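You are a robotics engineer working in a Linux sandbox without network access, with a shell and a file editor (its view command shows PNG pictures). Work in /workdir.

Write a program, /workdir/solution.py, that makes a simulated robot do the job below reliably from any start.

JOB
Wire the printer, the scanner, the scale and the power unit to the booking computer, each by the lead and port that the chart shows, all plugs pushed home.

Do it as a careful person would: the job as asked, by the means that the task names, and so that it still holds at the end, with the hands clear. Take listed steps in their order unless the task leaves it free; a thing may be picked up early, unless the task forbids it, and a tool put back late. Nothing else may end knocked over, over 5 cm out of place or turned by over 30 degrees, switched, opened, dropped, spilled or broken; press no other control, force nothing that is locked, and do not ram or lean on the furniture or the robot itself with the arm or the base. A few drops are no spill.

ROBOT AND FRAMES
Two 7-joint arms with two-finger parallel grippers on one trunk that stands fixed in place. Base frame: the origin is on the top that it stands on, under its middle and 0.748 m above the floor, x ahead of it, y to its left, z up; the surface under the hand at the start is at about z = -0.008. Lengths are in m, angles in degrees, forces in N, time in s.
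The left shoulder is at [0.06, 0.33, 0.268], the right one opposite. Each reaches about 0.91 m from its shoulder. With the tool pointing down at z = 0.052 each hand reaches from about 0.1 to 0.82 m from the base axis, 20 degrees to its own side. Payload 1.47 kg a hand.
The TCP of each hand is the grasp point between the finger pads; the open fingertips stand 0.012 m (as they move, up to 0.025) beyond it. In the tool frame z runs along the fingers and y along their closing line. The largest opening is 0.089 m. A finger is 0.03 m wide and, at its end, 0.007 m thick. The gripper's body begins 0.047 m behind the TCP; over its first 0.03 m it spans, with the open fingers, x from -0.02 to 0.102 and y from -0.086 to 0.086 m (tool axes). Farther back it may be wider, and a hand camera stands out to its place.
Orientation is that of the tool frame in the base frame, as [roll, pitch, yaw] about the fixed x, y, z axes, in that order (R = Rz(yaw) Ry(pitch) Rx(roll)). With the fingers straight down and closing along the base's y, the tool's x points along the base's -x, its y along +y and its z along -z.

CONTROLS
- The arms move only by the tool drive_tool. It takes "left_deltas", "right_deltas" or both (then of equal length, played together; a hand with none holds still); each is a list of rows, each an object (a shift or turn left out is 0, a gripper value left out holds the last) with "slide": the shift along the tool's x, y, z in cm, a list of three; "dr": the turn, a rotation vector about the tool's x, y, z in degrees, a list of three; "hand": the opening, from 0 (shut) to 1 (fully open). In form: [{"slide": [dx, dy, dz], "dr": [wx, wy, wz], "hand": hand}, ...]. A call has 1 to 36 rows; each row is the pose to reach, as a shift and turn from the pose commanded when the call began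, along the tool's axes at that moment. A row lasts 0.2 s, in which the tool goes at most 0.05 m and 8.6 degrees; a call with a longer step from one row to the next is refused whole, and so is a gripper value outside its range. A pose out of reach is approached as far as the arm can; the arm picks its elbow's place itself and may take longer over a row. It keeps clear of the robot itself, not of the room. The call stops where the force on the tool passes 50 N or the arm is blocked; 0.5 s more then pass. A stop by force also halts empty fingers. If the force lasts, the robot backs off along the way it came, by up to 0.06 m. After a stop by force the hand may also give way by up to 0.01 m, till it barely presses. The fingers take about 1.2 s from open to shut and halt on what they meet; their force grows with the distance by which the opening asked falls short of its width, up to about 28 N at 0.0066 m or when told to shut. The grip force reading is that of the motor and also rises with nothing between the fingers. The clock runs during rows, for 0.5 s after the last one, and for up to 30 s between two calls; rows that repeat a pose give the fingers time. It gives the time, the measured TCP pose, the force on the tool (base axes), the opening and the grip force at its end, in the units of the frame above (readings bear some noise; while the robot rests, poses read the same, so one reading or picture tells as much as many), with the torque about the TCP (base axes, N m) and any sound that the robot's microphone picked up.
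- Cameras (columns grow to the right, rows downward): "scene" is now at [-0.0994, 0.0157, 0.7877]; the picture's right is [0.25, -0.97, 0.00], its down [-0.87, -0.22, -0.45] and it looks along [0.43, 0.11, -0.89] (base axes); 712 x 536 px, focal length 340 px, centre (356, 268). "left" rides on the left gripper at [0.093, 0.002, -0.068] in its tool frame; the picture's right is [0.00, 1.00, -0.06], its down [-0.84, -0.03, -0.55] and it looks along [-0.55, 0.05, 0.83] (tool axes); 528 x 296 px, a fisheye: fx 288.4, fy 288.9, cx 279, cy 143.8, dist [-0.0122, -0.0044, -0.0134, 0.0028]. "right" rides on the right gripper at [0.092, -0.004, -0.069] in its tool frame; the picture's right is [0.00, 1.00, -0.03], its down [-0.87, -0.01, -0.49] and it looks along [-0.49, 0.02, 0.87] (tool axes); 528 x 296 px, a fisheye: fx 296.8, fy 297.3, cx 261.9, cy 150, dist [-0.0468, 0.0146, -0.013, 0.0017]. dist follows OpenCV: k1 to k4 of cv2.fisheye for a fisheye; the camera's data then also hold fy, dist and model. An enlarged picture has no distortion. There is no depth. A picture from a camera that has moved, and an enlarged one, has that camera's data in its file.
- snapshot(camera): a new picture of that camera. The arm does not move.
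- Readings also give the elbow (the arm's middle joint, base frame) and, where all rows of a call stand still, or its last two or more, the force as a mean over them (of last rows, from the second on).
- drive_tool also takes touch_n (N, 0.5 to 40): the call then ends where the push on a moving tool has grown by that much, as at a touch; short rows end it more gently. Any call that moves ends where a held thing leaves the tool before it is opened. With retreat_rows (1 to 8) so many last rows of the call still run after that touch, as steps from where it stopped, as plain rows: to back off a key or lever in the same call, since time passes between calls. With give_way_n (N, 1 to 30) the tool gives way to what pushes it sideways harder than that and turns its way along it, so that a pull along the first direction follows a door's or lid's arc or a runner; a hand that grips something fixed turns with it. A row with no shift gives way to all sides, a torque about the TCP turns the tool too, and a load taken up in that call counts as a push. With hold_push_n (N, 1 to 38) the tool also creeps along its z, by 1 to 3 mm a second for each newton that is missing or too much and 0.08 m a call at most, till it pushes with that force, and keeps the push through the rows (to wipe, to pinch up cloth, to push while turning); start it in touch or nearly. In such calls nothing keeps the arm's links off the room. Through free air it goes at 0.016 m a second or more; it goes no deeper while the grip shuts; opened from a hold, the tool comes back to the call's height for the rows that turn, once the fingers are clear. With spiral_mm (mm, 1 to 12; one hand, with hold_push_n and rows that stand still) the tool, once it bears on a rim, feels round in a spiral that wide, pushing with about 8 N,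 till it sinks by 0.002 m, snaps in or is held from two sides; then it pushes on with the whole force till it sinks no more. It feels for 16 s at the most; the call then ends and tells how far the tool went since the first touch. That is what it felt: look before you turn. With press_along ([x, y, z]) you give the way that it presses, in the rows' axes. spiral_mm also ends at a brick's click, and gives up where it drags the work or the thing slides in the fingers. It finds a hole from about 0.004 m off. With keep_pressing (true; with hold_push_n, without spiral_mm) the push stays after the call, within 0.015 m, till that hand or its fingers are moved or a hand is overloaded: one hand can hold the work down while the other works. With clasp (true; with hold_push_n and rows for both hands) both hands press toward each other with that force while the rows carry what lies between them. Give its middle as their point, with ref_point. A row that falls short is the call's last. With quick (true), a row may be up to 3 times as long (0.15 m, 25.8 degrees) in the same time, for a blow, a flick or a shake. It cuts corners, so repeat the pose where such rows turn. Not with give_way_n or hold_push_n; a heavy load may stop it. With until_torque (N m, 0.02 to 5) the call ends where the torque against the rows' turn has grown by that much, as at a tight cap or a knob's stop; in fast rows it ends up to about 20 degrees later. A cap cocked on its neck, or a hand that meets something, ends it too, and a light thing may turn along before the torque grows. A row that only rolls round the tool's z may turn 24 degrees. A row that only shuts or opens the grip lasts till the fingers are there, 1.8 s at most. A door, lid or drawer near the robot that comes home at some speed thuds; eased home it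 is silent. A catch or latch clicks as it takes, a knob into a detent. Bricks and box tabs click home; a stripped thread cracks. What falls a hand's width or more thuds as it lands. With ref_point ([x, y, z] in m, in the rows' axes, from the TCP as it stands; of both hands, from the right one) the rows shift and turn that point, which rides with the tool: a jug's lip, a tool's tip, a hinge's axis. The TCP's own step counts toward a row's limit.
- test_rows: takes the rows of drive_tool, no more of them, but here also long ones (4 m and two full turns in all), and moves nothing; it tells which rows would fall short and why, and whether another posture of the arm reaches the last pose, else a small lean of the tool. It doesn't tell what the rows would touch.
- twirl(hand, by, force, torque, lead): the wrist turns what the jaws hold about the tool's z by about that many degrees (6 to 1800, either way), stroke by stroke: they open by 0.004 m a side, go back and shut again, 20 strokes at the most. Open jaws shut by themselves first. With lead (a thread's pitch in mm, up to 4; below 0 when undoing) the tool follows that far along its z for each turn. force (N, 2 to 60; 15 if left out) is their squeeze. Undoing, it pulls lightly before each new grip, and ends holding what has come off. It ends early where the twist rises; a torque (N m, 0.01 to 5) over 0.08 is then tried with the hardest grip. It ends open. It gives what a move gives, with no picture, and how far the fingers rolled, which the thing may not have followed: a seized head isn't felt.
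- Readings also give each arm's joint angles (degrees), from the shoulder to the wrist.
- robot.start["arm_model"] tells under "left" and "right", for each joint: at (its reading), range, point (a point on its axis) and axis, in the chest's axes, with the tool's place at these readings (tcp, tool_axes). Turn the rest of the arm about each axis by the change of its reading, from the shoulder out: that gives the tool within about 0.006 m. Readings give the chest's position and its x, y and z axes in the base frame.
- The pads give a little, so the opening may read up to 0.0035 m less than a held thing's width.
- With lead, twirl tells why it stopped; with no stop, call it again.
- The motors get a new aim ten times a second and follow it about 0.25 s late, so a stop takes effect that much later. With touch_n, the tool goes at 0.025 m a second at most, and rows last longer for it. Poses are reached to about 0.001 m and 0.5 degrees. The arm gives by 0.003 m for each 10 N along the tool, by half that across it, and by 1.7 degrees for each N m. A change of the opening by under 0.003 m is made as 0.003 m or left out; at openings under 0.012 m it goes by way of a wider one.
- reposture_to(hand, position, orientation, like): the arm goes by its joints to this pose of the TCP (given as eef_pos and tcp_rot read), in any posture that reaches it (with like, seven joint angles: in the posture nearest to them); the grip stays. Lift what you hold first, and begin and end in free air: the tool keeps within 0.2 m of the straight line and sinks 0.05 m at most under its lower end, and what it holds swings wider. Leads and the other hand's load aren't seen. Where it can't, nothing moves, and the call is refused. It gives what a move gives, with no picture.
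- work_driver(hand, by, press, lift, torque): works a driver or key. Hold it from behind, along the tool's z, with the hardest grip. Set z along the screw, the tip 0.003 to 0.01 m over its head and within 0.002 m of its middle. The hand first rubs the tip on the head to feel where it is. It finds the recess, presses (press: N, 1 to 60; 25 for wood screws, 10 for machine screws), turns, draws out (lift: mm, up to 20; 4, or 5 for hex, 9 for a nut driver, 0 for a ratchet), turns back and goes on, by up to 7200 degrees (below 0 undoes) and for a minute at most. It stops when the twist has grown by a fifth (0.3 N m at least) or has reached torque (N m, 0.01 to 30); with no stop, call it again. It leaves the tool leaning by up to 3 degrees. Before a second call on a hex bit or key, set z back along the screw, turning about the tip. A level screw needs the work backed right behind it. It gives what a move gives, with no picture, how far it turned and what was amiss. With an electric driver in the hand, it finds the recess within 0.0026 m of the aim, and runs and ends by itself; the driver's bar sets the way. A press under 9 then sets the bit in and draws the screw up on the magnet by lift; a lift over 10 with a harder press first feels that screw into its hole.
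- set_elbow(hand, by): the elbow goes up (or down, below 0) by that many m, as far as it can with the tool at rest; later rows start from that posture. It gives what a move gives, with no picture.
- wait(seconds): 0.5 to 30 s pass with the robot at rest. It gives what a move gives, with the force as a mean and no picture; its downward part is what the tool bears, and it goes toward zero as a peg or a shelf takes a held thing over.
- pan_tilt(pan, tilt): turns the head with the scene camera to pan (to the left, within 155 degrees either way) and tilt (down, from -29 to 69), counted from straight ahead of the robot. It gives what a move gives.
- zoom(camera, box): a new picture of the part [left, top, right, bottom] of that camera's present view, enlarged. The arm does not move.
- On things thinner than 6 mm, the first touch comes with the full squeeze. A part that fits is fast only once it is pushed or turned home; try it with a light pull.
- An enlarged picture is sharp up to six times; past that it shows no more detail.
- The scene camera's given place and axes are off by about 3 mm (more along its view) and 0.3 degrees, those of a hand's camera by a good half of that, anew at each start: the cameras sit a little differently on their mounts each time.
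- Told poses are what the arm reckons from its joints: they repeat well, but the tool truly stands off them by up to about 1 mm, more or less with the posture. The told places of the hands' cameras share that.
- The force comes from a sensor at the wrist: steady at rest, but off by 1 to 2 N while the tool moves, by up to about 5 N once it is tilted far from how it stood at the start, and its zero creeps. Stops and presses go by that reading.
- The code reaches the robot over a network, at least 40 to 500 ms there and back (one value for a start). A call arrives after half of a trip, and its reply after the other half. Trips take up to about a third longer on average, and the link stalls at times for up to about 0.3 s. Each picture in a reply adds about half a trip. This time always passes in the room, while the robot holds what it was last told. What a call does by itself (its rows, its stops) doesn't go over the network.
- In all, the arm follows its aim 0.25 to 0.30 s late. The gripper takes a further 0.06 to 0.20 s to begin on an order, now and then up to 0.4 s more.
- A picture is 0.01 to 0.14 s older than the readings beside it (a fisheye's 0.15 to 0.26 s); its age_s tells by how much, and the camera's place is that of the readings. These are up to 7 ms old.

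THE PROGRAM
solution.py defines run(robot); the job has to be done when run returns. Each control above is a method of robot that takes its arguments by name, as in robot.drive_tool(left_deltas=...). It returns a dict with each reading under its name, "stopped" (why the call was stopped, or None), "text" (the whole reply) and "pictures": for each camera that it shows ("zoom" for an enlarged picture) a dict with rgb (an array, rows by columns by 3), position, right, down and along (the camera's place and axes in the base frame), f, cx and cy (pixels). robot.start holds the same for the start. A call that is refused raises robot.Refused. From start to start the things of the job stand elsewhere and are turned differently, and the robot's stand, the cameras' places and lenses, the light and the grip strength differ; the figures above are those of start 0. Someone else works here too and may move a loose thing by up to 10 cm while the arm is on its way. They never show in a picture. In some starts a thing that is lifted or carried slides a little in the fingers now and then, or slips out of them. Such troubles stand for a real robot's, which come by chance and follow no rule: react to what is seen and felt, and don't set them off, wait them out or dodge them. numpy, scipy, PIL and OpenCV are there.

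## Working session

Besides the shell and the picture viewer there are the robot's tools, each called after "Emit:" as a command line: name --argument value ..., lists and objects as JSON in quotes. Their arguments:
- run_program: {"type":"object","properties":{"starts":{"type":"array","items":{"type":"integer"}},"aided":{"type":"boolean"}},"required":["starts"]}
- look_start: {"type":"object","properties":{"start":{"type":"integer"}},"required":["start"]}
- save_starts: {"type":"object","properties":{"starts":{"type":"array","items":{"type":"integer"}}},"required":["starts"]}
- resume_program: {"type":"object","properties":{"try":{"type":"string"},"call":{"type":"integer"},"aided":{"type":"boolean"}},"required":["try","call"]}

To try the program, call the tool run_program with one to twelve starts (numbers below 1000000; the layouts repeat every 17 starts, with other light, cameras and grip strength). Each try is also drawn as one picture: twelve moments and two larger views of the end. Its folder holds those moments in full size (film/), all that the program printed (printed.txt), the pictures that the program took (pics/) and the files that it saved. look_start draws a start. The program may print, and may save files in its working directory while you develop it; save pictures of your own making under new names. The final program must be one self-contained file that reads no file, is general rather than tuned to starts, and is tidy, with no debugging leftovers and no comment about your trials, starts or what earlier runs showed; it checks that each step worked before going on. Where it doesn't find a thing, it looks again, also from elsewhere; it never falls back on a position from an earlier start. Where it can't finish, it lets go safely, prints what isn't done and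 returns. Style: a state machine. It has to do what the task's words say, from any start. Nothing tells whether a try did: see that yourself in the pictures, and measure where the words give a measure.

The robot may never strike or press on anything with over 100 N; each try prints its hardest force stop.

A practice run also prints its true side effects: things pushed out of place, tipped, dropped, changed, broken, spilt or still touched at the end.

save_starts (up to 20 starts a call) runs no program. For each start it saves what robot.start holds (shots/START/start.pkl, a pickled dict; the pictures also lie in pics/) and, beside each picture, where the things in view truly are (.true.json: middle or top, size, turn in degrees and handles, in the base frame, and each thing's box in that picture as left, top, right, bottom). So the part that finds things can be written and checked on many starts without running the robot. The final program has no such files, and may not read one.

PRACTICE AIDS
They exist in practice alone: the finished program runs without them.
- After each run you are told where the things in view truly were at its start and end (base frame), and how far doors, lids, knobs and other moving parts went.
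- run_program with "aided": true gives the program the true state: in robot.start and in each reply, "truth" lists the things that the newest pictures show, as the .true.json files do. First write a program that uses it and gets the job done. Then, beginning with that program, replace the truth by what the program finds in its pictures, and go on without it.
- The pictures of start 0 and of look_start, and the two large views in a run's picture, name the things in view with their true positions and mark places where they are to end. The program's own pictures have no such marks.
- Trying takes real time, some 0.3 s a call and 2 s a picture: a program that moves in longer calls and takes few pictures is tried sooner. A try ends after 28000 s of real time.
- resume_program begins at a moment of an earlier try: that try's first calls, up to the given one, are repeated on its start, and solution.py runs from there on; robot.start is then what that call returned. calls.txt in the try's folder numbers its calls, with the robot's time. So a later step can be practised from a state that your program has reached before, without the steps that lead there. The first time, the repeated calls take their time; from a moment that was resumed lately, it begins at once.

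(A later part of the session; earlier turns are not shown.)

```bash
cd /workdir; ls; wc -l src/*.py; cat src/a_head.py src/b_vision.py
```

```text
dev
pics
runs
shots
solution.py
src
start0
tmp
   82 src/a_head.py
  410 src/b_vision.py
  235 src/c_arm.py
   63 src/d_cameras.py
   38 src/dbg.py
  608 src/e_job.py
   19 src/t_common.py
 1455 total
"""Wires the printer, scanner, scale and power unit to the booking computer as the chart shows."""
import itertools
from contextlib import suppress
from dataclasses import dataclass, field
from functools import cached_property

import cv2
import numpy as np
from PIL import Image, ImageDraw, ImageFont
from scipy.optimize import linear_sum_assignment, minimize
from scipy.spatial.transform import Rotation

# ---------------------------------------------------------------- geometry

UP = np.array([0.0, 0.0, 1.0])
FINGERS_DOWN = np.diag([-1.0, 1.0, -1.0])


class StepFailed(Exception):
    """A step did not have the effect that it should have."""


def turn(axis, degrees):
    c, s = np.cos(np.radians(degrees)), np.sin(np.radians(degrees))
    i, j = {"x": (1, 2), "y": (2, 0), "z": (0, 1)}[axis]
    matrix = np.eye(3)
    matrix[i, i], matrix[i, j], matrix[j, i], matrix[j, j] = c, -s, s, c
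    return matrix


def tool(heading, lean=0.0, roll=0.0):
    """Tool axes with the fingers down and the hand's camera looking along the heading."""
    return turn("z", heading) @ turn("x", roll) @ turn("y", -lean) @ FINGERS_DOWN


def wrap(degrees):
    return (degrees + 180.0) % 360.0 - 180.0


def bearing(vector):
    return float(np.degrees(np.arctan2(vector[1], vector[0])))


def rotation_vector(matrix):
    return Rotation.from_matrix(matrix).as_rotvec(degrees=True)


def rotation_matrix(vector):
    return Rotation.from_rotvec(vector, degrees=True).as_matrix()


def poses_between(start, goal, step, turn_step):
    """Evenly spaced (position, axes) pairs after start, up to and with goal."""
    twist = rotation_vector(start[1].T @ goal[1])
    shift = goal[0] - start[0]
    count = int(np.ceil(max(np.linalg.norm(shift) / step, np.linalg.norm(twist) / turn_step, 1)))
    return [(start[0] + shift * k / count, start[1] @ rotation_matrix(twist * k / count))
            for k in range(1, count + 1)]


@dataclass
class Place:
    """A level frame: x runs along the heading and y to its left."""
    origin: np.ndarray
    heading: float

    @property
    def axes(self):
        return turn("z", self.heading)

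    def at(self, x=0.0, y=0.0, z=0.0):
        return self.origin + self.axes @ (x, y, z)

    def world(self, points):
        return self.origin + np.asarray(points) @ self.axes.T

    def local(self, points):
        return (np.asarray(points) - self.origin) @ self.axes

    def moved(self, x=0.0, y=0.0, z=0.0, degrees=0.0):
        return Place(self.at(x, y, z), self.heading + degrees)


# ---------------------------------------------------------------- what the things look like

# Each tone is a range of some of these logarithms: light (brightness against the desk's), red and blue (against
# green), tint (their distance from the desk's), above and below (a narrow thing's brightness against what lies
# round it), stripes (fine contrast).
SLACK = {"light": 0.13, "red": 0.06, "blue": 0.06, "tint": 0.05, "above": 0.06, "below": 0.10, "stripes": 0.015}
TONES = {
    "desk": {"light": (-0.70, 0.18), "tint": (0.0, 0.07)},
    "pale": {"light": (0.10, 2.0), "red": (-0.08, 0.10), "blue": (-0.20, 0.02)},
    "paper": {"light": (-0.30, 2.0), "red": (-0.06, 0.10), "blue": (-0.22, -0.02)},
    "shaded": {"light": (-0.60, 0.40), "red": (-0.10, 0.08), "blue": (-0.18, 0.02)},
    "grey": {"light": (-0.65, -0.08), "red": (-0.12, 0.02), "blue": (-0.06, 0.07)},
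    "display": {"light": (-0.35, 0.20), "red": (-0.20, -0.06), "blue": (-0.30, -0.12)},
    "slate": {"light": (-3.0, -0.15), "red": (-0.30, 0.05), "blue": (-0.10, 0.20)},
    "dark": {"light": (-3.0, -0.55), "red": (-0.25, 0.10), "blue": (-0.14, 0.13)},
    "blue": {"light": (-1.9, -0.30), "red": (-0.60, -0.12), "blue": (0.20, 0.70)},
    "red": {"light": (-2.3, -0.30), "red": (0.35, 4.0), "blue": (-0.50, 0.80)},
    "grille": {"light": (-1.5, -0.05), "stripes": (0.045, 1.0)},
    "WHITE": {"light": (-0.10, 2.0), "red": (-0.08, 0.10), "blue": (-0.18, 0.04), "above": (0.22, 9.0)},
    "BLACK": {"light": (-3.0, -0.35), "red": (-0.25, 0.15), "blue": (-0.18, 0.18), "below": (0.45, 9.0)},
    "ORANGE": {"light": (-1.0, 1.0), "red": (0.36, 2.0), "blue": (-4.0, -0.30)},
    "YELLOW": {"light": (-1.0, 1.0), "red": (-0.05, 0.26), "blue": (-4.0, -0.45)},
}
OFF_WHITE = np.array([0.985, 1.0, 0.965])


@dataclass
class Block:
    """A box with rounded edges, in its thing's frame. Its tones are those of its top and its sides."""
    x: tuple
    y: tuple
    z: tuple
    radius: float
    top: str
    side: str = None
    lean: float = 0.0
    outlined: bool = True

    def __post_init__(self):
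        bounds = np.array([self.x, self.y, self.z], float)
        self.axes = turn("y", self.lean)
        self.middle, self.half = self.axes @ bounds.mean(axis=1), np.diff(bounds)[:, 0] / 2

    def own(self, points):
        return (points - self.middle) @ self.axes

    def distance(self, points):
        return np.linalg.norm(np.maximum(np.abs(self.own(points)) - self.half, 0), axis=1)

    def hides(self, points, eye):
        points, eye = self.own(points), self.own(eye)
        rays, half = eye - points + 1e-12, self.half - 0.35 * self.radius
        first, second = (-half - points) / rays, (half - points) / rays
        enter, leave = np.minimum(first, second).max(axis=1), np.maximum(first, second).min(axis=1)
        return (enter < leave) & (leave > 1e-4)

    def faces(self, eye, spacing):
        """A tone and a grid of points for each face that looks toward the eye."""
        sight = self.own(eye) / np.linalg.norm(self.own(eye))
        spreads = [np.linspace(-1, 1, max(int(half / spacing), 4)) * max(half - 0.7 * spacing, 0.7 * half) for half in self.half]
        for axis, tone in enumerate((self.side, self.side, self.top)):
            if tone and abs(sight[axis]) > 0.25 and np.delete(self.half, axis).min() > 0.002:
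                grid = itertools.product(*spreads[:axis], [np.sign(sight[axis]) * self.half[axis]], *spreads[axis + 1:])
                yield tone, self.middle + np.array(list(grid)) @ self.axes.T

    def edges(self, eye, spacing):
        """Points along each edge in sight, the directions across it, and the tone inside if it is an outline."""
        eye, core = self.own(eye), np.maximum(self.half - self.radius, 0)
        for (i, j), signs in itertools.product(((0, 1), (0, 2), (1, 2)), itertools.product((1, -1), repeat=2)):
            along = 3 - i - j
            seen = [axis for axis, sign in zip((i, j), signs) if sign * eye[axis] > self.half[axis]]
            count = int(2 * core[along] / spacing)
            if not (self.outlined and seen and count):
                continue
            outward = np.zeros(3)
            outward[[i, j]] = signs
            points = outward * core + np.outer((np.arange(count) + 0.5) / count * 2 - 1, np.eye(3)[along] * core)
            across = np.cross(np.eye(3)[along], eye - points)
            across *= np.where(across @ outward < 0, -1, 1)[:, None] / np.linalg.norm(across, axis=1)[:, None]
            points = points + self.radius * (across if len(seen) == 1 else outward / np.sqrt(2))
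            tone = None if len(seen) == 2 else self.top if seen == [2] else self.side
            yield self.middle + points @ self.axes.T, across @ self.axes.T, tone


@dataclass
class Shape:
    """Blocks on the desk. x runs from a device's front to its back, and from a plug's cord to its tip."""
    blocks: list
    spacing: float = 0.008
    ground: str = None

    def in_sight(self, block, points, eye):
        hidden = [other.hides(points, eye) for other in self.blocks if other.radius and other is not block]
        return ~np.any(hidden + [np.zeros(len(points), bool)], axis=0)

    def edges(self, eye, blocks=None, spacing=None):
        for block in blocks or self.blocks:
            for points, across, tone in block.edges(eye, spacing or self.spacing):
                keep = self.in_sight(block, points, eye)
                yield points[keep], across[keep], tone

    def patches(self, eye):
        """Groups of (tone, points): one that should not show the tones, round the outline, then one for each block."""
        toned = [block for block in self.blocks if block.top or block.side]
        groups = [[(tone, (points + self.spacing * across)[::2]) for points, across, tone in self.edges(eye, toned) if tone]]
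        groups += [[(tone, points[self.in_sight(block, points, eye)]) for tone, points in block.faces(eye, self.spacing)] for block in toned]
        if self.ground:
            groups += [[(self.ground, (points + 1.5 * self.spacing * across)[np.sign(across[:, 1].round(2)) == side])
                        for points, across, tone in self.edges(eye, toned) if tone] for side in (1, -1)]
        return [[(tone, points) for tone, points in group if len(points)] for group in groups]


def span(width, middle=0.0):
    return middle - width / 2, middle + width / 2


DEPTH = 0.11
FRONT = -DEPTH / 2
PORT_HEIGHT = 0.036


def case(width, height, top, side):
    return Block(span(DEPTH), span(width), (0.004, height), 0.003, top, side)


def grille(width, height):
    return Block(span(0.06, 0.006), span(width), (height, height + 0.0005), 0.0, "grille")


DEVICES = {
    "COMPUTER": Shape([case(0.24, 0.064, None, "dark"), grille(0.203, 0.064)]),
    "PRINTER": Shape([case(0.13, 0.094, "paper", "shaded"),
                      Block(span(0.063, 0.016), span(0.104), (0.088, 0.111), 0.006, "grey"),
                      Block(span(0.005, -0.032), span(0.088), (0.094, 0.0945), 0.0, None)]),
    "SCANNER": Shape([case(0.085, 0.064, "dark", "dark"),
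                      Block(span(0.046, 0.030), span(0.072), (0.110, 0.166), 0.008, "dark", "dark"),
                      Block((0.006, 0.007), span(0.055), (0.116, 0.157), 0.0, None, "red")]),
    "SCALE": Shape([case(0.14, 0.064, "pale", "shaded"),
                    Block(span(0.070, 0.016), span(0.133), (0.066, 0.071), 0.0, "dark"),
                    Block(span(0.020, -0.038), span(0.060), (0.064, 0.0645), 0.0, "display")]),
    "POWER UNIT": Shape([case(0.08, 0.070, "blue", "blue"), grille(0.043, 0.070)]),
}
PORT_NAMES = ("PRINT", "SPARE", "SCAN", "SCALE", "POWER")
PORT_PITCH = 0.046
BODY = 0.028


@dataclass
class Lead:
    """The sizes of a lead's plugs and of the ports that take them."""
    colour: str
    width: float
    height: float
    tip: float
    tip_size: tuple
    port: tuple
    round_port: bool = False

    @property
    def opening(self):
        return self.width + 0.009

    def shape(self):
        level, colour = self.height / 2, self.colour
        return Shape([Block(span(BODY), span(self.width), (0.0, self.height), 0.002, colour, colour),
                      Block((-0.034, -BODY / 2), span(0.0055), span(0.0055, level), 0.002, colour),
                      Block((BODY / 2, BODY / 2 + self.tip), span(self.tip_size[0]), span(self.tip_size[1], level), 0.0, None)],
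                     0.004, "desk")


LEADS = {lead.colour: lead for lead in (
    Lead("WHITE", 0.018, 0.011, 0.009, (0.012, 0.0045), (0.0144, 0.0067)),
    Lead("ORANGE", 0.018, 0.011, 0.009, (0.012, 0.0045), (0.0144, 0.0067)),
    Lead("YELLOW", 0.017, 0.014, 0.013, (0.0117, 0.008), (0.014, 0.0104)),
    Lead("BLACK", 0.013, 0.013, 0.010, (0.005, 0.005), (0.0077, 0.0077), True))}

CHART_LEAN = 30.0
CHART = Shape([Block((0.0, 0.003), span(0.42), (0.05, 0.306), 0.0, None, None, CHART_LEAN),
               Block((-0.0005, 0.0), (-0.06, 0.21), (0.05, 0.306), 0.0, None, "paper", CHART_LEAN, False),
               Block((-0.0005, 0.0), (-0.202, -0.072), (0.045, 0.263), 0.0, None, "slate", CHART_LEAN)], 0.01)
CHART_ROWS = 0.206 - 0.0463 * np.arange(4)


# ---------------------------------------------------------------- pictures

def usual_colour(rgb):
    """The colour that most of these pixels are near to."""
    pixels = rgb.reshape(-1, 3)
    pixels = np.log(pixels[::max(len(pixels) // 3000, 1)] + 8.0)
    tones = np.c_[pixels.mean(axis=1) / 0.2, (pixels[:, 0] - pixels[:, 1]) / 0.035, (pixels[:, 2] - pixels[:, 1]) / 0.035]
    near = np.abs(tones[::15, None] - tones).max(axis=2) < 1
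    return np.exp(np.median(pixels[near[near.sum(axis=1).argmax()]], axis=0)) - 8.0


class View:
    """A picture together with its camera."""

    def __init__(self, picture):
        self.picture = picture
        self.rgb = picture["rgb"].astype(np.float32)
        self.eye = np.array(picture["position"], float)
        self.axes = np.array([picture["right"], picture["down"], picture["along"]], float).T
        self.scale = picture["f"] * abs(self.axes[2, 2]) / self.eye[2]
        self.desk_colour, self.balance = None, np.ones(3)
        self.maps = {}

    def project(self, points):
        camera = self.picture
        x, y, z = np.moveaxis((points - self.eye) @ self.axes, -1, 0)
        if camera.get("model") == "fisheye":
            radius = np.hypot(x, y) + 1e-9
            angle = np.arctan2(radius, z)
            scale = angle * np.polyval([*camera["dist"][::-1], 1.0], angle ** 2) / radius
        else:
            scale = 1 / np.maximum(z, 1e-3)
        return camera["cx"] + camera["f"] * x * scale, camera["cy"] + camera.get("fy", camera["f"]) * y * scale

    def shows(self, points):
        column, row = self.project(points)
        return (column > 2) & (row > 2) & (column < self.rgb.shape[1] - 2) & (row < self.rgb.shape[0] - 2)

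    def sample(self, image, points, border=cv2.BORDER_REPLICATE):
        column, row = (np.float32(value - 0.5) for value in self.project(points))
        return cv2.remap(image, column, row, cv2.INTER_LINEAR, borderMode=border)

    def blurred(self, image, point, size):
        """The image, smoothed over a length in metres at the point."""
        pixels = size * self.picture["f"] / np.linalg.norm(point - self.eye)
        return cv2.GaussianBlur(image, (0, 0), max(pixels, 0.5))

    def flatten(self, middle, right, up, width, height, pitch):
        """A rectangle in space as it looks from straight in front."""
        across, upward = np.meshgrid(np.arange(pitch - width, width, 2 * pitch) / 2, np.arange(height - pitch, -height, -2 * pitch) / 2)
        return self.sample(self.blurred(self.rgb, middle, 0.4 * pitch), middle + across[..., None] * right + upward[..., None] * up)

    def square(self, size):
        """A square of pixels that covers about that size on the desk."""
        return np.ones((int(size * self.scale / 2) * 2 + 1,) * 2, np.uint8)

    @cached_property
    def features(self):
        rgb = cv2.GaussianBlur(self.rgb, (0, 0), 0.6)
        logs, desk = (np.log(np.float32(colour) * np.float32(self.balance) + 4) for colour in (rgb, self.desk_colour))
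        red, blue = logs[..., 0] - logs[..., 1], logs[..., 2] - logs[..., 1]
        light = np.log((rgb.mean(axis=2) + 1) / np.float32(self.desk_colour.mean()))
        contrast = cv2.GaussianBlur(np.abs(light - cv2.GaussianBlur(light, (0, 0), 0.002 * self.scale)), (0, 0), 0.0025 * self.scale)
        return {"light": light, "red": red, "blue": blue, "tint": np.hypot(red - desk[0] + desk[1], blue - desk[2] + desk[1]),
                "above": cv2.morphologyEx(light, cv2.MORPH_TOPHAT, self.square(0.03)),
                "below": cv2.morphologyEx(light, cv2.MORPH_BLACKHAT, self.square(0.03)),
                "stripes": cv2.morphologyEx(contrast, cv2.MORPH_OPEN, self.square(0.02))}

    def likeness(self, tone):
        """For each pixel, from 0 to 1, how well it fits the tone."""
        if tone not in self.maps:
            self.maps[tone] = np.exp(-sum(((self.features[name] - np.clip(self.features[name], *limits)) / SLACK[name]) ** 2
                                          for name, limits in TONES[tone].items()))
        return self.maps[tone]

    def tone_fit(self, shape, place, shifts):
        """How well the shape's tones are there, and end at its outline, for each shift of the place."""
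        shares = []
        for group in shape.patches(place.local(self.eye)):
            found = [self.sample(self.likeness(tone), place.world(points) + shifts[:, None], cv2.BORDER_CONSTANT)
                     for tone, points in group]
            shares.append(np.hstack(found).mean(axis=1) if found else np.full(len(shifts), 0.1))
        return (1 - 0.8 * shares[0]) * np.prod(np.add(shares[1:], 0.003), axis=0) ** 0.5

    def edge_fit(self, shape, place, reach, width):
        """Moves the place by up to about reach till the shape's edges lie on the picture's. Gives it with their strength."""
        image = self.blurred(np.sqrt(self.rgb / self.desk_colour.mean()).astype(np.float32),
                             place.world(shape.blocks[0].middle), 0.7 * width)
        points, across, _ = zip(*shape.edges(place.local(self.eye), spacing=min(shape.spacing, 3 * width)))
        points, across = np.vstack(points), np.vstack(across) * width
        shown = self.shows(place.world(points))
        if shown.mean() < 0.4:
            return place, 0.0
        pairs = np.stack([points + across, points - across])[:, shown]
        lever = np.radians(np.hypot(*shape.blocks[0].half[:2]))

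        def strength(shifts, arc):
            turned = Place(place.origin, place.heading + arc / lever).world(pairs)
            outer, inner = (self.sample(image, side + shifts[:, None]) for side in turned)
            step = np.linalg.norm(outer - inner, axis=2)
            return (step / (step + 0.15)).mean(axis=1, dtype=float)

        steps = np.arange(-round(reach / width), round(reach / width) + 1) * width
        shifts = level_grid(steps, steps)
        table = np.array([strength(shifts, arc) for arc in steps])
        arc, shift = np.unravel_index(table.argmax(), table.shape)
        start = np.array([*shifts[shift, :2], steps[arc]])
        best = minimize(lambda v: -strength(np.array([[v[0], v[1], 0.0]]), v[2])[0], start, method="Nelder-Mead",
                        options={"initial_simplex": start + 0.5 * width * np.eye(4, 3), "xatol": width / 20, "fatol": 1e-3})
        return Place(place.origin + (*best.x[:2], 0.0), place.heading + best.x[2] / lever), -best.fun

    def candidates(self, shape, spots, headings, count):
        """The best places for the shape by its tones, among the spots and headings."""
        best = np.zeros((len(spots), 2))
        sectors = np.round(np.arctan2(*(spots - self.eye).T[1::-1]) / 0.3)
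        for sector, heading in itertools.product(np.unique(sectors), headings):
            inside = np.flatnonzero(sectors == sector)
            middle = spots[inside].mean(axis=0)
            fit = self.tone_fit(shape, Place(middle, heading), spots[inside] - middle)
            better = fit > best[inside, 0]
            best[inside[better]] = np.c_[fit, np.full(len(fit), heading)][better]
        for _ in range(count):
            if not len(spots) or best[:, 0].max() < 0.15:
                return
            index = best[:, 0].argmax()
            yield Place(spots[index], best[index, 1])
            best[np.linalg.norm(spots - spots[index], axis=1) < 3 * shape.spacing, 0] = 0

    def find(self, shape, spots, headings, count=3):
        """(score, place) for the places where the shape seems to be, the best first."""
        found, steps = [], np.arange(-8, 9) * shape.spacing / 2
        for place in self.candidates(shape, spots, headings, count):
            place = next(self.candidates(shape, place.world(level_grid(steps, steps)), place.heading + np.arange(-9, 10, 3), 1), place)
            place, _ = self.edge_fit(shape, place, 1.2 * shape.spacing, 0.4 * shape.spacing)
            place, edges = self.edge_fit(shape, place, 0.25 * shape.spacing, 0.25 * shape.spacing)
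            found.append((edges * self.tone_fit(shape, place, np.zeros((1, 3)))[0], place))
        found.sort(key=lambda item: -item[0])
        return [(score, place) for rank, (score, place) in enumerate(found)
                if all(np.linalg.norm(place.origin - better.origin) > 0.03 for _, better in found[:rank])]

    def best(self, shape, spots, headings, least_score):
        found = self.find(shape, spots, headings)
        return found[0][1] if found and found[0][0] > least_score else None


def mosaic(whole, parts, enlargement):
    """One sharp picture from a pinhole camera's whole view and enlarged parts of it."""
    picture = {**whole, **{key: whole[key] * enlargement for key in ("f", "cx", "cy")}}
    rgb = cv2.resize(whole["rgb"], None, fx=enlargement, fy=enlargement, interpolation=cv2.INTER_CUBIC).astype(np.float32)
    for part in parts:
        scale = picture["f"] / part["f"]
        matrix = np.array([[scale, 0, picture["cx"] - 0.5 - scale * (part["cx"] - 0.5)],
                           [0, scale, picture["cy"] - 0.5 - scale * (part["cy"] - 0.5)]])
        rows, columns = (np.minimum(np.minimum(np.arange(n), np.arange(n)[::-1]) / 25, 1) for n in part["rgb"].shape[:2])
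        weight, sharp = (cv2.warpAffine(np.float32(image), matrix, rgb.shape[1::-1], flags=cv2.INTER_CUBIC)
                         for image in (np.outer(rows, columns), part["rgb"]))
        rgb += weight[..., None] * (sharp - rgb)
    return {**picture, "rgb": np.clip(rgb, 0, 255)}


def level_grid(xs, ys, z=0.0):
    return np.stack(np.meshgrid(xs, ys, [z], indexing="ij"), axis=-1).reshape(-1, 3)


def word_fit(patch, word, heights):
    """How much some part of the patch looks like the word, in letters that are so many pixels high."""
    sheet = Image.new("L", (600, 100))
    ImageDraw.Draw(sheet).text((20, 20), word, 255, ImageFont.load_default(60), stroke_width=1)
    left, top, right, bottom = sheet.getbbox()
    printed = np.float32(sheet.crop((left - 8, top - 6, right + 8, bottom + 6)))
    grey = cv2.GaussianBlur(patch.mean(axis=2), (0, 0), 1.0)
    fits = [0.0]
    for height, stretch in itertools.product(heights, np.arange(0.92, 1.15, 0.03)):
        scale = height / (bottom - top)
        model = cv2.GaussianBlur(cv2.resize(printed, None, fx=scale * stretch, fy=scale, interpolation=cv2.INTER_AREA), (0, 0), 1.0)
        if np.less_equal(model.shape, grey.shape).all():
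            fits.append(np.abs(cv2.matchTemplate(np.diff(grey), np.diff(model), cv2.TM_CCOEFF_NORMED)).max())
    return max(fits)


def read_words(patches, words, heights):
    """Which of the words stands in each patch, if each is used once at most."""
    fits = np.array([[word_fit(patch, word, heights) for word in words] for patch in patches])
    rows, columns = linear_sum_assignment(fits, maximize=True)
    TRACE("words", fits[rows, columns].round(2))
    if np.sum(fits[rows, columns] >= np.maximum(fits.max(axis=1), 0.62)) < min(len(patches), len(words) - 1):
        raise StepFailed("the writing could not be read")
    return [words[column] for column in columns]


def read_chart(view, place):
    """(device, colour of the lead, port of the computer) for each row of the chart."""
    right, up = -place.axes[:, 1], (place.axes @ turn("y", CHART_LEAN))[:, 2]

    def column(words, middle, rise, heights):
        patches = [view.flatten(place.origin + middle * right + (row + rise) * up, right, up, 0.15, 0.055, 0.001) for row in CHART_ROWS]
        return read_words(patches, words, heights)

    return list(zip(column(list(DEVICES)[1:], -0.133, 0.002, range(11, 20)), column(list(LEADS), 0.0, 0.012, range(12, 17)),
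                    column(PORT_NAMES, 0.137, -0.002, range(16, 22))))


def port_fit(view, port, lead, reach):
    """How strongly the rim of the lead's port shows, for shifts of its place along the front. Gives both."""
    half = np.array(lead.port) / 2 - 0.0006
    if lead.round_port:
        across = np.array([(np.cos(angle), np.sin(angle)) for angle in np.radians(np.arange(-41, 319, 360 / 40))])
        rim = across * half
    else:
        across = np.repeat([(1, 0), (0, 1), (-1, 0), (0, -1)], 10, axis=0)
        rim = (across + across[:, ::-1] * np.tile(np.linspace(-0.85, 0.85, 10), 4)[:, None]) * half
    shifts = level_grid(*(np.arange(-limit, limit + 1e-6, 0.0002) for limit in reach))[:, [2, 0, 1]]
    light = view.blurred(np.log(view.rgb.mean(axis=2) + 6), port.origin, 0.0002)
    on_rim, in_hole = (view.sample(light, port.world(np.insert(rim + offset * across, 0, 0, axis=1) + shifts[:, None]))
                       for offset in (0.0003, -0.0006))
    sides = np.tanh((on_rim - in_hole) / 0.3).reshape(len(shifts), 4, -1).mean(axis=2)
    return (sides.mean(axis=1) + sides.min(axis=1)) / 2, shifts


def find_port(view, port, lead, reach):
    """The shift from the supposed place of a port to the real one, in its own axes."""
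    fits, shifts = port_fit(view, port, lead, reach)
    TRACE("port", round(fits.max(), 2), (shifts[fits.argmax()] * 1000).round(1))
    if fits.max() < 0.3:
        raise StepFailed("a port is not where it should be")
    return shifts[fits > 0.95 * fits.max()].mean(axis=0)
```

```bash
cd /workdir; cat src/c_arm.py src/d_cameras.py src/dbg.py
```

```text
# ---------------------------------------------------------------- arms

class Linkage:
    """Kinematics of one arm: a shoulder of three joints, an elbow and an offset wrist."""

    def __init__(self, model, chest):
        self.limits = np.array(model["range"], float)
        points, axes = np.array(model["point"] + [model["tcp"]]) + chest, np.array(model["axis"], float)
        tool_axes = np.array(model["tool_axes"]).T
        for i, angle in enumerate(model["at"]):
            back = rotation_matrix(-angle * axes[i] / np.linalg.norm(axes[i]))
            points[i:] = points[i] + (points[i:] - points[i]) @ back.T
            axes[i:] = axes[i:] @ back.T
            tool_axes = back @ tool_axes
        self.signs = np.sign(axes.sum(axis=1))
        self.shoulder, self.flange = points[1], np.round(tool_axes)
        self.upper, self.fore, self.hand = np.diff(points[[1, 3, 5, 7]], axis=0) * (1, 0, 1)

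    def forward(self, angles):
        """The tool's position and axes, a point on each joint's axis, and those axes."""
        frame, point, points, axes = np.eye(3), self.shoulder, [], []
        links = {3: self.upper, 4: self.fore, 6: self.hand}
        for i, angle in enumerate(angles * self.signs):
            if i in links:
                point = point + frame @ links[i]
            points.append(point)
            axes.append(frame[:, 2 - i % 2] * self.signs[i])
            frame = frame @ turn("zy"[i % 2], angle)
        return point, frame @ self.flange, np.array(points), np.array(axes)

    def postures(self, position, axes):
        """Joint angles that give the pose, for a range of angles of the last joint."""
        upper, fore = np.linalg.norm(self.upper), np.linalg.norm(self.fore)
        straight = bearing(self.upper[::-2]) - bearing(self.fore[::-2])
        for last in np.arange(-168.0, 169.0, 6.0):
            wrist_axes = axes @ self.flange.T @ turn("z", -last)
            reach = position - wrist_axes @ self.hand - self.shoulder
            cosine = (reach @ reach - upper ** 2 - fore ** 2) / (2 * upper * fore)
            if abs(cosine) >= 1:
                continue
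            elbow = straight + np.degrees(np.arccos(cosine))
            own_reach = self.upper + turn("y", elbow) @ self.fore
            aim = turn("z", bearing(reach)) @ turn("y", bearing((reach[2], np.hypot(*reach[:2]))))
            untilt = turn("y", -bearing(own_reach[::-2]))
            forearm, hinge = (untilt @ turn("y", elbow))[:, 2], aim.T @ wrist_axes[:, 1]
            cosine = -forearm[2] * hinge[2] / (forearm[0] * np.hypot(*hinge[:2]) + 1e-12)
            if abs(cosine) >= 1:
                continue
            for side in (1, -1):
                frame = aim @ turn("z", bearing(hinge) + side * np.degrees(np.arccos(cosine))) @ untilt
                first, second, third = bearing(frame[:, 2]), np.degrees(np.arccos(frame[2, 2])), bearing(frame[2] * (-1, 1, 1))
                if abs(third) > 90:
                    first, second, third = wrap(first + 180), -second, wrap(third + 180)
                rest = (frame @ turn("y", elbow)).T @ wrist_axes
                fifth, sixth = bearing((rest[1, 1], -rest[0, 1])), bearing((rest[2, 2], -rest[2, 0]))
                yield np.array([first, second, third, elbow, fifth, sixth, last]) * self.signs

    def strain(self, angles, points):
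        """How awkward a posture is: joints near their stops, the elbow low or far to one side."""
        room = np.minimum(angles - self.limits[:, 0], self.limits[:, 1] - angles)
        reach, elbow = points[5] - self.shoulder, points[3] - self.shoulder
        elbow = elbow - reach * (elbow @ reach) / (reach @ reach)
        sideways = elbow @ np.cross(UP, reach) / np.hypot(*reach[:2])
        swivel = np.degrees(np.arcsin(min(abs(sideways) / np.linalg.norm(elbow), 1.0)))
        if room.min() < 3 or swivel > 60 or elbow[2] < 0:
            return np.inf
        return (swivel / 30) ** 2 + np.sum(np.maximum(1 - room / 20, 0) ** 2) * 4 + (angles[5] < 0)

    def route_strain(self, angles, route):
        """The worst strain when the route is followed from a posture with the least joint motion."""
        position, axes, points, hinges = self.forward(angles)
        worst = self.strain(angles, points)
        for start, goal in zip(route, route[1:]):
            for target, target_axes in poses_between(start, goal, 0.02, 5.0):
                if worst == np.inf:
                    return worst
                error = np.r_[target - position, np.radians(rotation_vector(target_axes @ axes.T))]
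                jacobian = np.vstack([np.cross(hinges, position - points).T, hinges.T])
                step = jacobian.T @ np.linalg.solve(jacobian @ jacobian.T + 1e-5 * np.eye(6), error)
                angles = angles + np.degrees(step)
                position, axes, points, hinges = self.forward(angles)
                reached = np.linalg.norm(target - position) < 0.01
                worst = max(worst, self.strain(angles, points)) if reached else np.inf
        return worst


FULL_OPENING = 0.089
FINGERTIP = 0.025
FINGER_HALF_WIDTH = 0.015
TRAVEL_HEIGHT = 0.27
LOOKING_HEIGHT = 0.145
PARKED = np.array([0.0, -50.0, -25.0, 105.0, 0.0, 125.0, 0.0])
TURNING = np.array([10.0, -50.0, 0.0, 110.0])


def hand_outline(gap):
    """Points on the outside of the fingers, the gripper's body and the camera, in the tool's frame."""
    points = []
    for above_tips in np.arange(0.0, 0.18, 0.006):
        side = gap / 2 + np.interp(above_tips, (0.0, 0.044, 0.058, 0.072, 0.1), (0.007, 0.018, 0.032, 0.038, 0.044))
        front = np.interp(above_tips, (0.05, 0.072, 0.1, 0.12), (FINGER_HALF_WIDTH, 0.02, 0.02, 0.04))
        points.append(level_grid((-front, front), np.linspace(-side, side, 7), FINGERTIP - above_tips))
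        if above_tips > 0.07:
            points.append(level_grid(np.linspace(0.03, 0.115, 6), (-0.025, 0.025), FINGERTIP - above_tips))
    return np.vstack(points)


def hold_on_plug(plug):
    """The pose of a hand that holds the plug from above, with the front of its body clear of the fingers."""
    return plug.at(-0.0055, 0.0, FINGERTIP + 0.0015), tool(plug.heading)


class Arm:
    """One arm. It keeps track of the commanded pose, from which drive_tool counts its rows."""

    def __init__(self, robot, side):
        self.robot, self.side = robot, side
        self.linkage = Linkage(robot.start["arm_model"][side], np.array(robot.start["chest position"]))
        self.reply = robot.start
        self.aim = self.first_pose = self.pose

    def read(self, name):
        return np.array(self.reply[f"{self.side}_{name}"], float)

    @property
    def pose(self):
        return self.position, Rotation.from_euler("xyz", self.read("tcp_rot"), degrees=True).as_matrix()

    @property
    def position(self):
        return self.read("eef_pos")

    @property
    def force(self):
        return self.read("ft_force")

    @property
    def gap(self):
        return float(self.read("finger_gap"))

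    def rows(self, poses):
        origin, axes = self.aim
        return [{"slide": (100 * axes.T @ (position - origin)).tolist(),
                 "dr": rotation_vector(axes.T @ goal).tolist()} for position, goal in poses]

    def drive(self, position=None, axes=None, gap=None, step=0.03, turn_step=7.5, rest=1, **options):
        """Goes in a straight line. Tells whether nothing stopped it."""
        goal = (self.aim[0] if position is None else np.array(position, float), self.aim[1] if axes is None else axes)
        poses = poses_between(self.aim, goal, step, turn_step) + [goal] * rest
        while poses:
            batch, poses = poses[:22], poses[22:]
            rows = self.rows(batch)
            if gap is not None:
                rows[0]["hand"] = min(gap / FULL_OPENING, 1.0)
            self.reply = self.robot.drive_tool(**{f"{self.side}_deltas": rows}, **options)
            DEBUG(self, goal)
            if "out of reach" in self.reply["text"]:
                self.aim = self.pose
                raise StepFailed(f"a pose is out of the {self.side} arm's reach")
            if self.reply["stopped"]:
                self.aim = self.pose
                return False
            self.aim = batch[-1]
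        return True

    def move(self, *pose, **options):
        if not self.drive(*pose, **options):
            raise StepFailed(f"the {self.side} arm was stopped: {self.reply['stopped']}")

    def settle(self, position, axes, **options):
        """Goes to a pose in free air and takes out the error that is left."""
        self.move(position, axes, rest=2, **options)
        for _ in range(2):
            reached, reached_axes = self.pose
            if np.linalg.norm(position - reached) > 0.006:
                raise StepFailed(f"something is in the way of the {self.side} hand")
            if np.linalg.norm(position - reached) > 0.0003 or np.linalg.norm(rotation_vector(axes @ reached_axes.T)) > 0.3:
                self.move(self.aim[0] + position - reached, axes @ reached_axes.T @ self.aim[1], rest=2)

    def touch(self, shift):
        """Feels along the shift. Gives the position where the hand met something."""
        if self.drive(self.aim[0] + shift, step=0.0025, touch_n=4):
            raise StepFailed("the hand felt nothing where something should be")
        return self.position

    def grip(self, gap):
        self.drive(gap=gap, rest=3)

    def can_follow(self, route):
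        poses = [pose for start, goal in zip([self.aim] + route, route) for pose in poses_between(start, goal, 1.0, 45.0)]
        text = self.robot.test_rows(**{f"{self.side}_deltas": self.rows(poses)})["text"]
        TRACE(text[:300]) if "fall short" in text else None
        return "fall short" not in text

    def over(self, position, axes):
        """A pose high over the desk and well within reach, near the one given."""
        outward = (position - self.linkage.shoulder)[:2]
        outward *= np.clip(np.linalg.norm(outward), 0.24, 0.52) / np.linalg.norm(outward)
        return np.array([*(self.linkage.shoulder[:2] + outward), TRAVEL_HEIGHT]), axes

    def rise(self):
        if self.position[2] < TRAVEL_HEIGHT - 0.01:
            for position in (self.aim[0] + 0.04 * UP, self.over(*self.aim)[0]):
                with suppress(StepFailed):
                    self.drive(position, rest=0)

    def swing_to(self, angles, splits=2):
        """Goes by the joints, in halves if the way is too wide for one go. Tells whether it got there."""
        present = self.read("joint angles")
        if np.abs(present - angles).max() < 2:
            return True
        position, axes, _, _ = self.linkage.forward(angles)
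        try:
            self.reply = self.robot.reposture_to(
                hand=self.side, position=position.tolist(), like=angles.tolist(),
                orientation=Rotation.from_matrix(axes).as_euler("xyz", degrees=True).tolist())
        except self.robot.Refused:
            TRACE("refused", self.side, present.round(), angles.round()) if not splits else None
            return splits > 0 and self.swing_to((present + angles) / 2, splits - 1) and self.swing_to(angles, splits - 1)
        self.aim = self.pose
        TRACE("posture", self.side, angles.round(), self.read("joint angles").round(), self.reply["stopped"]) if self.reply["stopped"] or np.abs(angles - self.read("joint angles")).max() > 12 else None
        return not self.reply["stopped"]

    def take_posture(self, angles):
        """Rises and goes to a posture. A wrist that has to turn over does so high up, where there is room."""
        self.rise()
        ends = (self.read("joint angles"), angles)
        stops = [np.r_[TURNING, (end[4], -85, 0) if end[5] < 0 else PARKED[4:]] for end in ends]
        return all(self.swing_to(stop) for stop in stops * int(abs(stops[0][4] - stops[1][4]) > 90) + [angles])

    def park(self, swing=0.0):
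        """Folds the arm up out of the head's view, swung inward about its base by so many degrees."""
        if not self.take_posture(PARKED + swing * np.eye(7)[0]):
            raise StepFailed(f"the {self.side} arm does not get out of the way")
# ---------------------------------------------------------------- cameras

class Cameras:
    """Takes the pictures and evens out the cameras' colours and mounting errors."""

    def __init__(self, robot):
        self.robot = robot
        self.first = {name: View(picture) for name, picture in robot.start["pictures"].items()}
        head = self.first["scene"]
        self.middle = (head.eye - head.axes[:, 2] * head.eye[2] / head.axes[2, 2])[1]
        self.errors = {"left": np.zeros(3), "right": np.zeros(3)}
        self.desk_colour = None

    def enlarge(self, name, point, size):
        half, whole = np.array(size) / 2, self.first[name]
        middle = np.clip(point, half, whole.rgb.shape[1::-1] - half)
        return self.robot.zoom(camera=name, box=[int(edge) for edge in np.r_[middle - half, middle + half]])["pictures"]["zoom"]

    def overview(self, with_chart=False):
        whole = View(self.robot.snapshot(camera="scene")["pictures"]["scene"])
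        points = [(0.62, self.middle - 0.08, 0.13)] * with_chart + [(0.36, self.middle + y, 0.0) for y in (0.32, -0.44, -0.04)]
        size = np.array(whole.rgb.shape[1::-1]) / 2.8
        view = View(mosaic(whole.picture, [self.enlarge("scene", whole.project(np.array(point)), size) for point in points], 3))
        view.desk_colour = usual_colour(view.flatten((0.32, self.middle, 0.0), *np.eye(3)[:2], 0.14, 0.8, 0.005))
        pixels = view.rgb[::4, ::4].reshape(-1, 3)
        white = pixels[(pixels.mean(axis=1) > 1.15 * view.desk_colour.mean()) & (pixels.max(axis=1) < 250)
                       & (pixels.min(axis=1) > 0.7 * pixels.max(axis=1))]
        if len(white):
            view.balance = OFF_WHITE / np.median(white / white[:, 1:2], axis=0)
        self.desk_colour = view.desk_colour * view.balance
        return view

    def close_up(self, arm, point=None, size=280):
        """What the hand's camera sees: all of it, or a square of that many pixels round a point."""
        position, axes = arm.pose
        if point is None:
            picture = self.robot.snapshot(camera=arm.side)["pictures"][arm.side]
        else:
            as_at_first = arm.first_pose[0] + arm.first_pose[1] @ axes.T @ (point - position)
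            picture = self.enlarge(arm.side, self.first[arm.side].project(as_at_first), (size, size))
        view = View({**picture, "position": np.array(picture["position"]) + axes @ self.errors[arm.side]})
        desk = level_grid(np.arange(0.1, 0.39, 0.01), self.middle + np.arange(-0.6, 0.45, 0.01))
        desk = desk[view.shows(desk)]
        view.desk_colour = usual_colour(view.sample(view.rgb, desk[None]) if len(desk) > 100 else view.rgb)
        view.balance = self.desk_colour / view.desk_colour * view.desk_colour[1] / self.desk_colour[1]
        return view

    def calibrate(self, arm):
        """Corrects the place of the hand's camera by where it sees the shut fingers against the bare desk."""
        position, axes = arm.pose
        corner = position + axes @ (FINGER_HALF_WIDTH, 0.0, FINGERTIP)
        view, pitch = self.close_up(arm, corner, 120), 0.0001
        light = np.log(view.flatten(corner, axes[:, 1], -axes[:, 2], 0.04, 0.04, pitch).mean(axis=2) + 6)
        model = np.pad(np.zeros((50, 140), np.float32), ((0, 20), (20, 20)), constant_values=1)
        _, fit, _, (column, row) = cv2.minMaxLoc(cv2.matchTemplate(light, model, cv2.TM_CCOEFF_NORMED))
        error = -pitch * np.array([0, column + 90 - 200, row + 50 - 200])
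        sight = axes.T @ (corner - view.eye)
        TRACE("calibrate", arm.side, round(fit, 2), (error * 1000).round(1))
        SAVE("calib", view, arm.pose)
        if fit > 0.5 and np.linalg.norm(error) < 0.008:
            self.errors[arm.side] += error - sight * (error @ sight) / (sight @ sight)


import pickle, time
VERBOSE = False
LOGF = open('log.txt', 'w'); COUNT = [0]; JOB = [None]; LAST = {}
np.set_printoptions(suppress=True, legacy='1.25')
def TRACE(*a): LOGF.write('   ' + ' '.join(map(str, a)) + '\n'); LOGF.flush()
_print = print
def print(*a):
    TRACE('!!!', *a); j = JOB[0]; t = j.task
    _print(COUNT[0], (t.name if isinstance(t, Device) else t.lead.colour + '>' + t.device.name) if t else '', *[str(x)[:130] for x in a])
class Spy:
    def __init__(s, r): s.r = r; s.start = r.start; s.Refused = r.Refused
    def __getattr__(s, n):
        def f(**k):
            COUNT[0] += 1; out = getattr(s.r, n)(**k); LAST.update(out)
            if 'heard' in out['text'] and 'snap' not in out['text']: TRACE('HEARD', [l for l in out['text'].split('\n') if 'heard' in l])
            return out
        return f
def STATE(job, state):
    JOB[0] = job; t = job.task
    LOGF.write(f"{COUNT[0]} t{LAST.get('time_s', 0):.0f} {state.__name__} {(t.name if isinstance(t, Device) else t.lead.colour + '>' + t.device.name) if t and state.__name__ != 'choose' else ''}\n")
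PUSHF = open('push.txt', 'w')
def PUSHLOG(job, mouth, force):
    a = job.arm; PUSHF.write(f"{COUNT[0]} {(mouth.local(a.position)*1e3).round(1)} F{force.round(1)} M{(a.read('moment')@mouth.axes).round(2)} r{(rotation_vector(a.pose[1]@tool(mouth.heading).T)@mouth.axes).round(1)}\n"); PUSHF.flush()
def ABORT(job): return job.setbacks > 14
def SAVE(name, view, *extra):
    pickle.dump((view.picture, view.desk_colour, view.balance, extra, LAST.get('truth')), open(f'{COUNT[0]:04d}_{name}.pkl', 'wb'))
def TRUTH(job):
    c = [t for t in LAST.get('truth') or [] if t['name'] == job.task.lead.colour.lower() + ' plug']
    if not c: return ''
    t = min(c, key=lambda t: np.linalg.norm(job.plug.origin - t['centre']))
    return 'truth', (job.plug.local(t['centre']) * 1000).round(1), round(wrap(t['yaw'] + 90 - job.plug.heading), 1), t.get('tilt')
def DEBUG(arm, goal):
    r = arm.reply
    ex = [l for l in r['text'].split('\n') if not l.startswith(('left_','right_','chest','head','time','left joints','right joints')) and l != r['stopped'] and 'snap' not in l]
    if VERBOSE or ex or (r['stopped'] and 'as much as was asked' not in r['stopped']):
        TRACE(' ', COUNT[0], arm.side[0], np.round(goal[0]*1000,1).tolist(), 'e', np.round((arm.position-goal[0])*1000,1).tolist(), 'F', arm.force.tolist(), arm.gap, (r['stopped'] or '')[:100], ex or '')
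```

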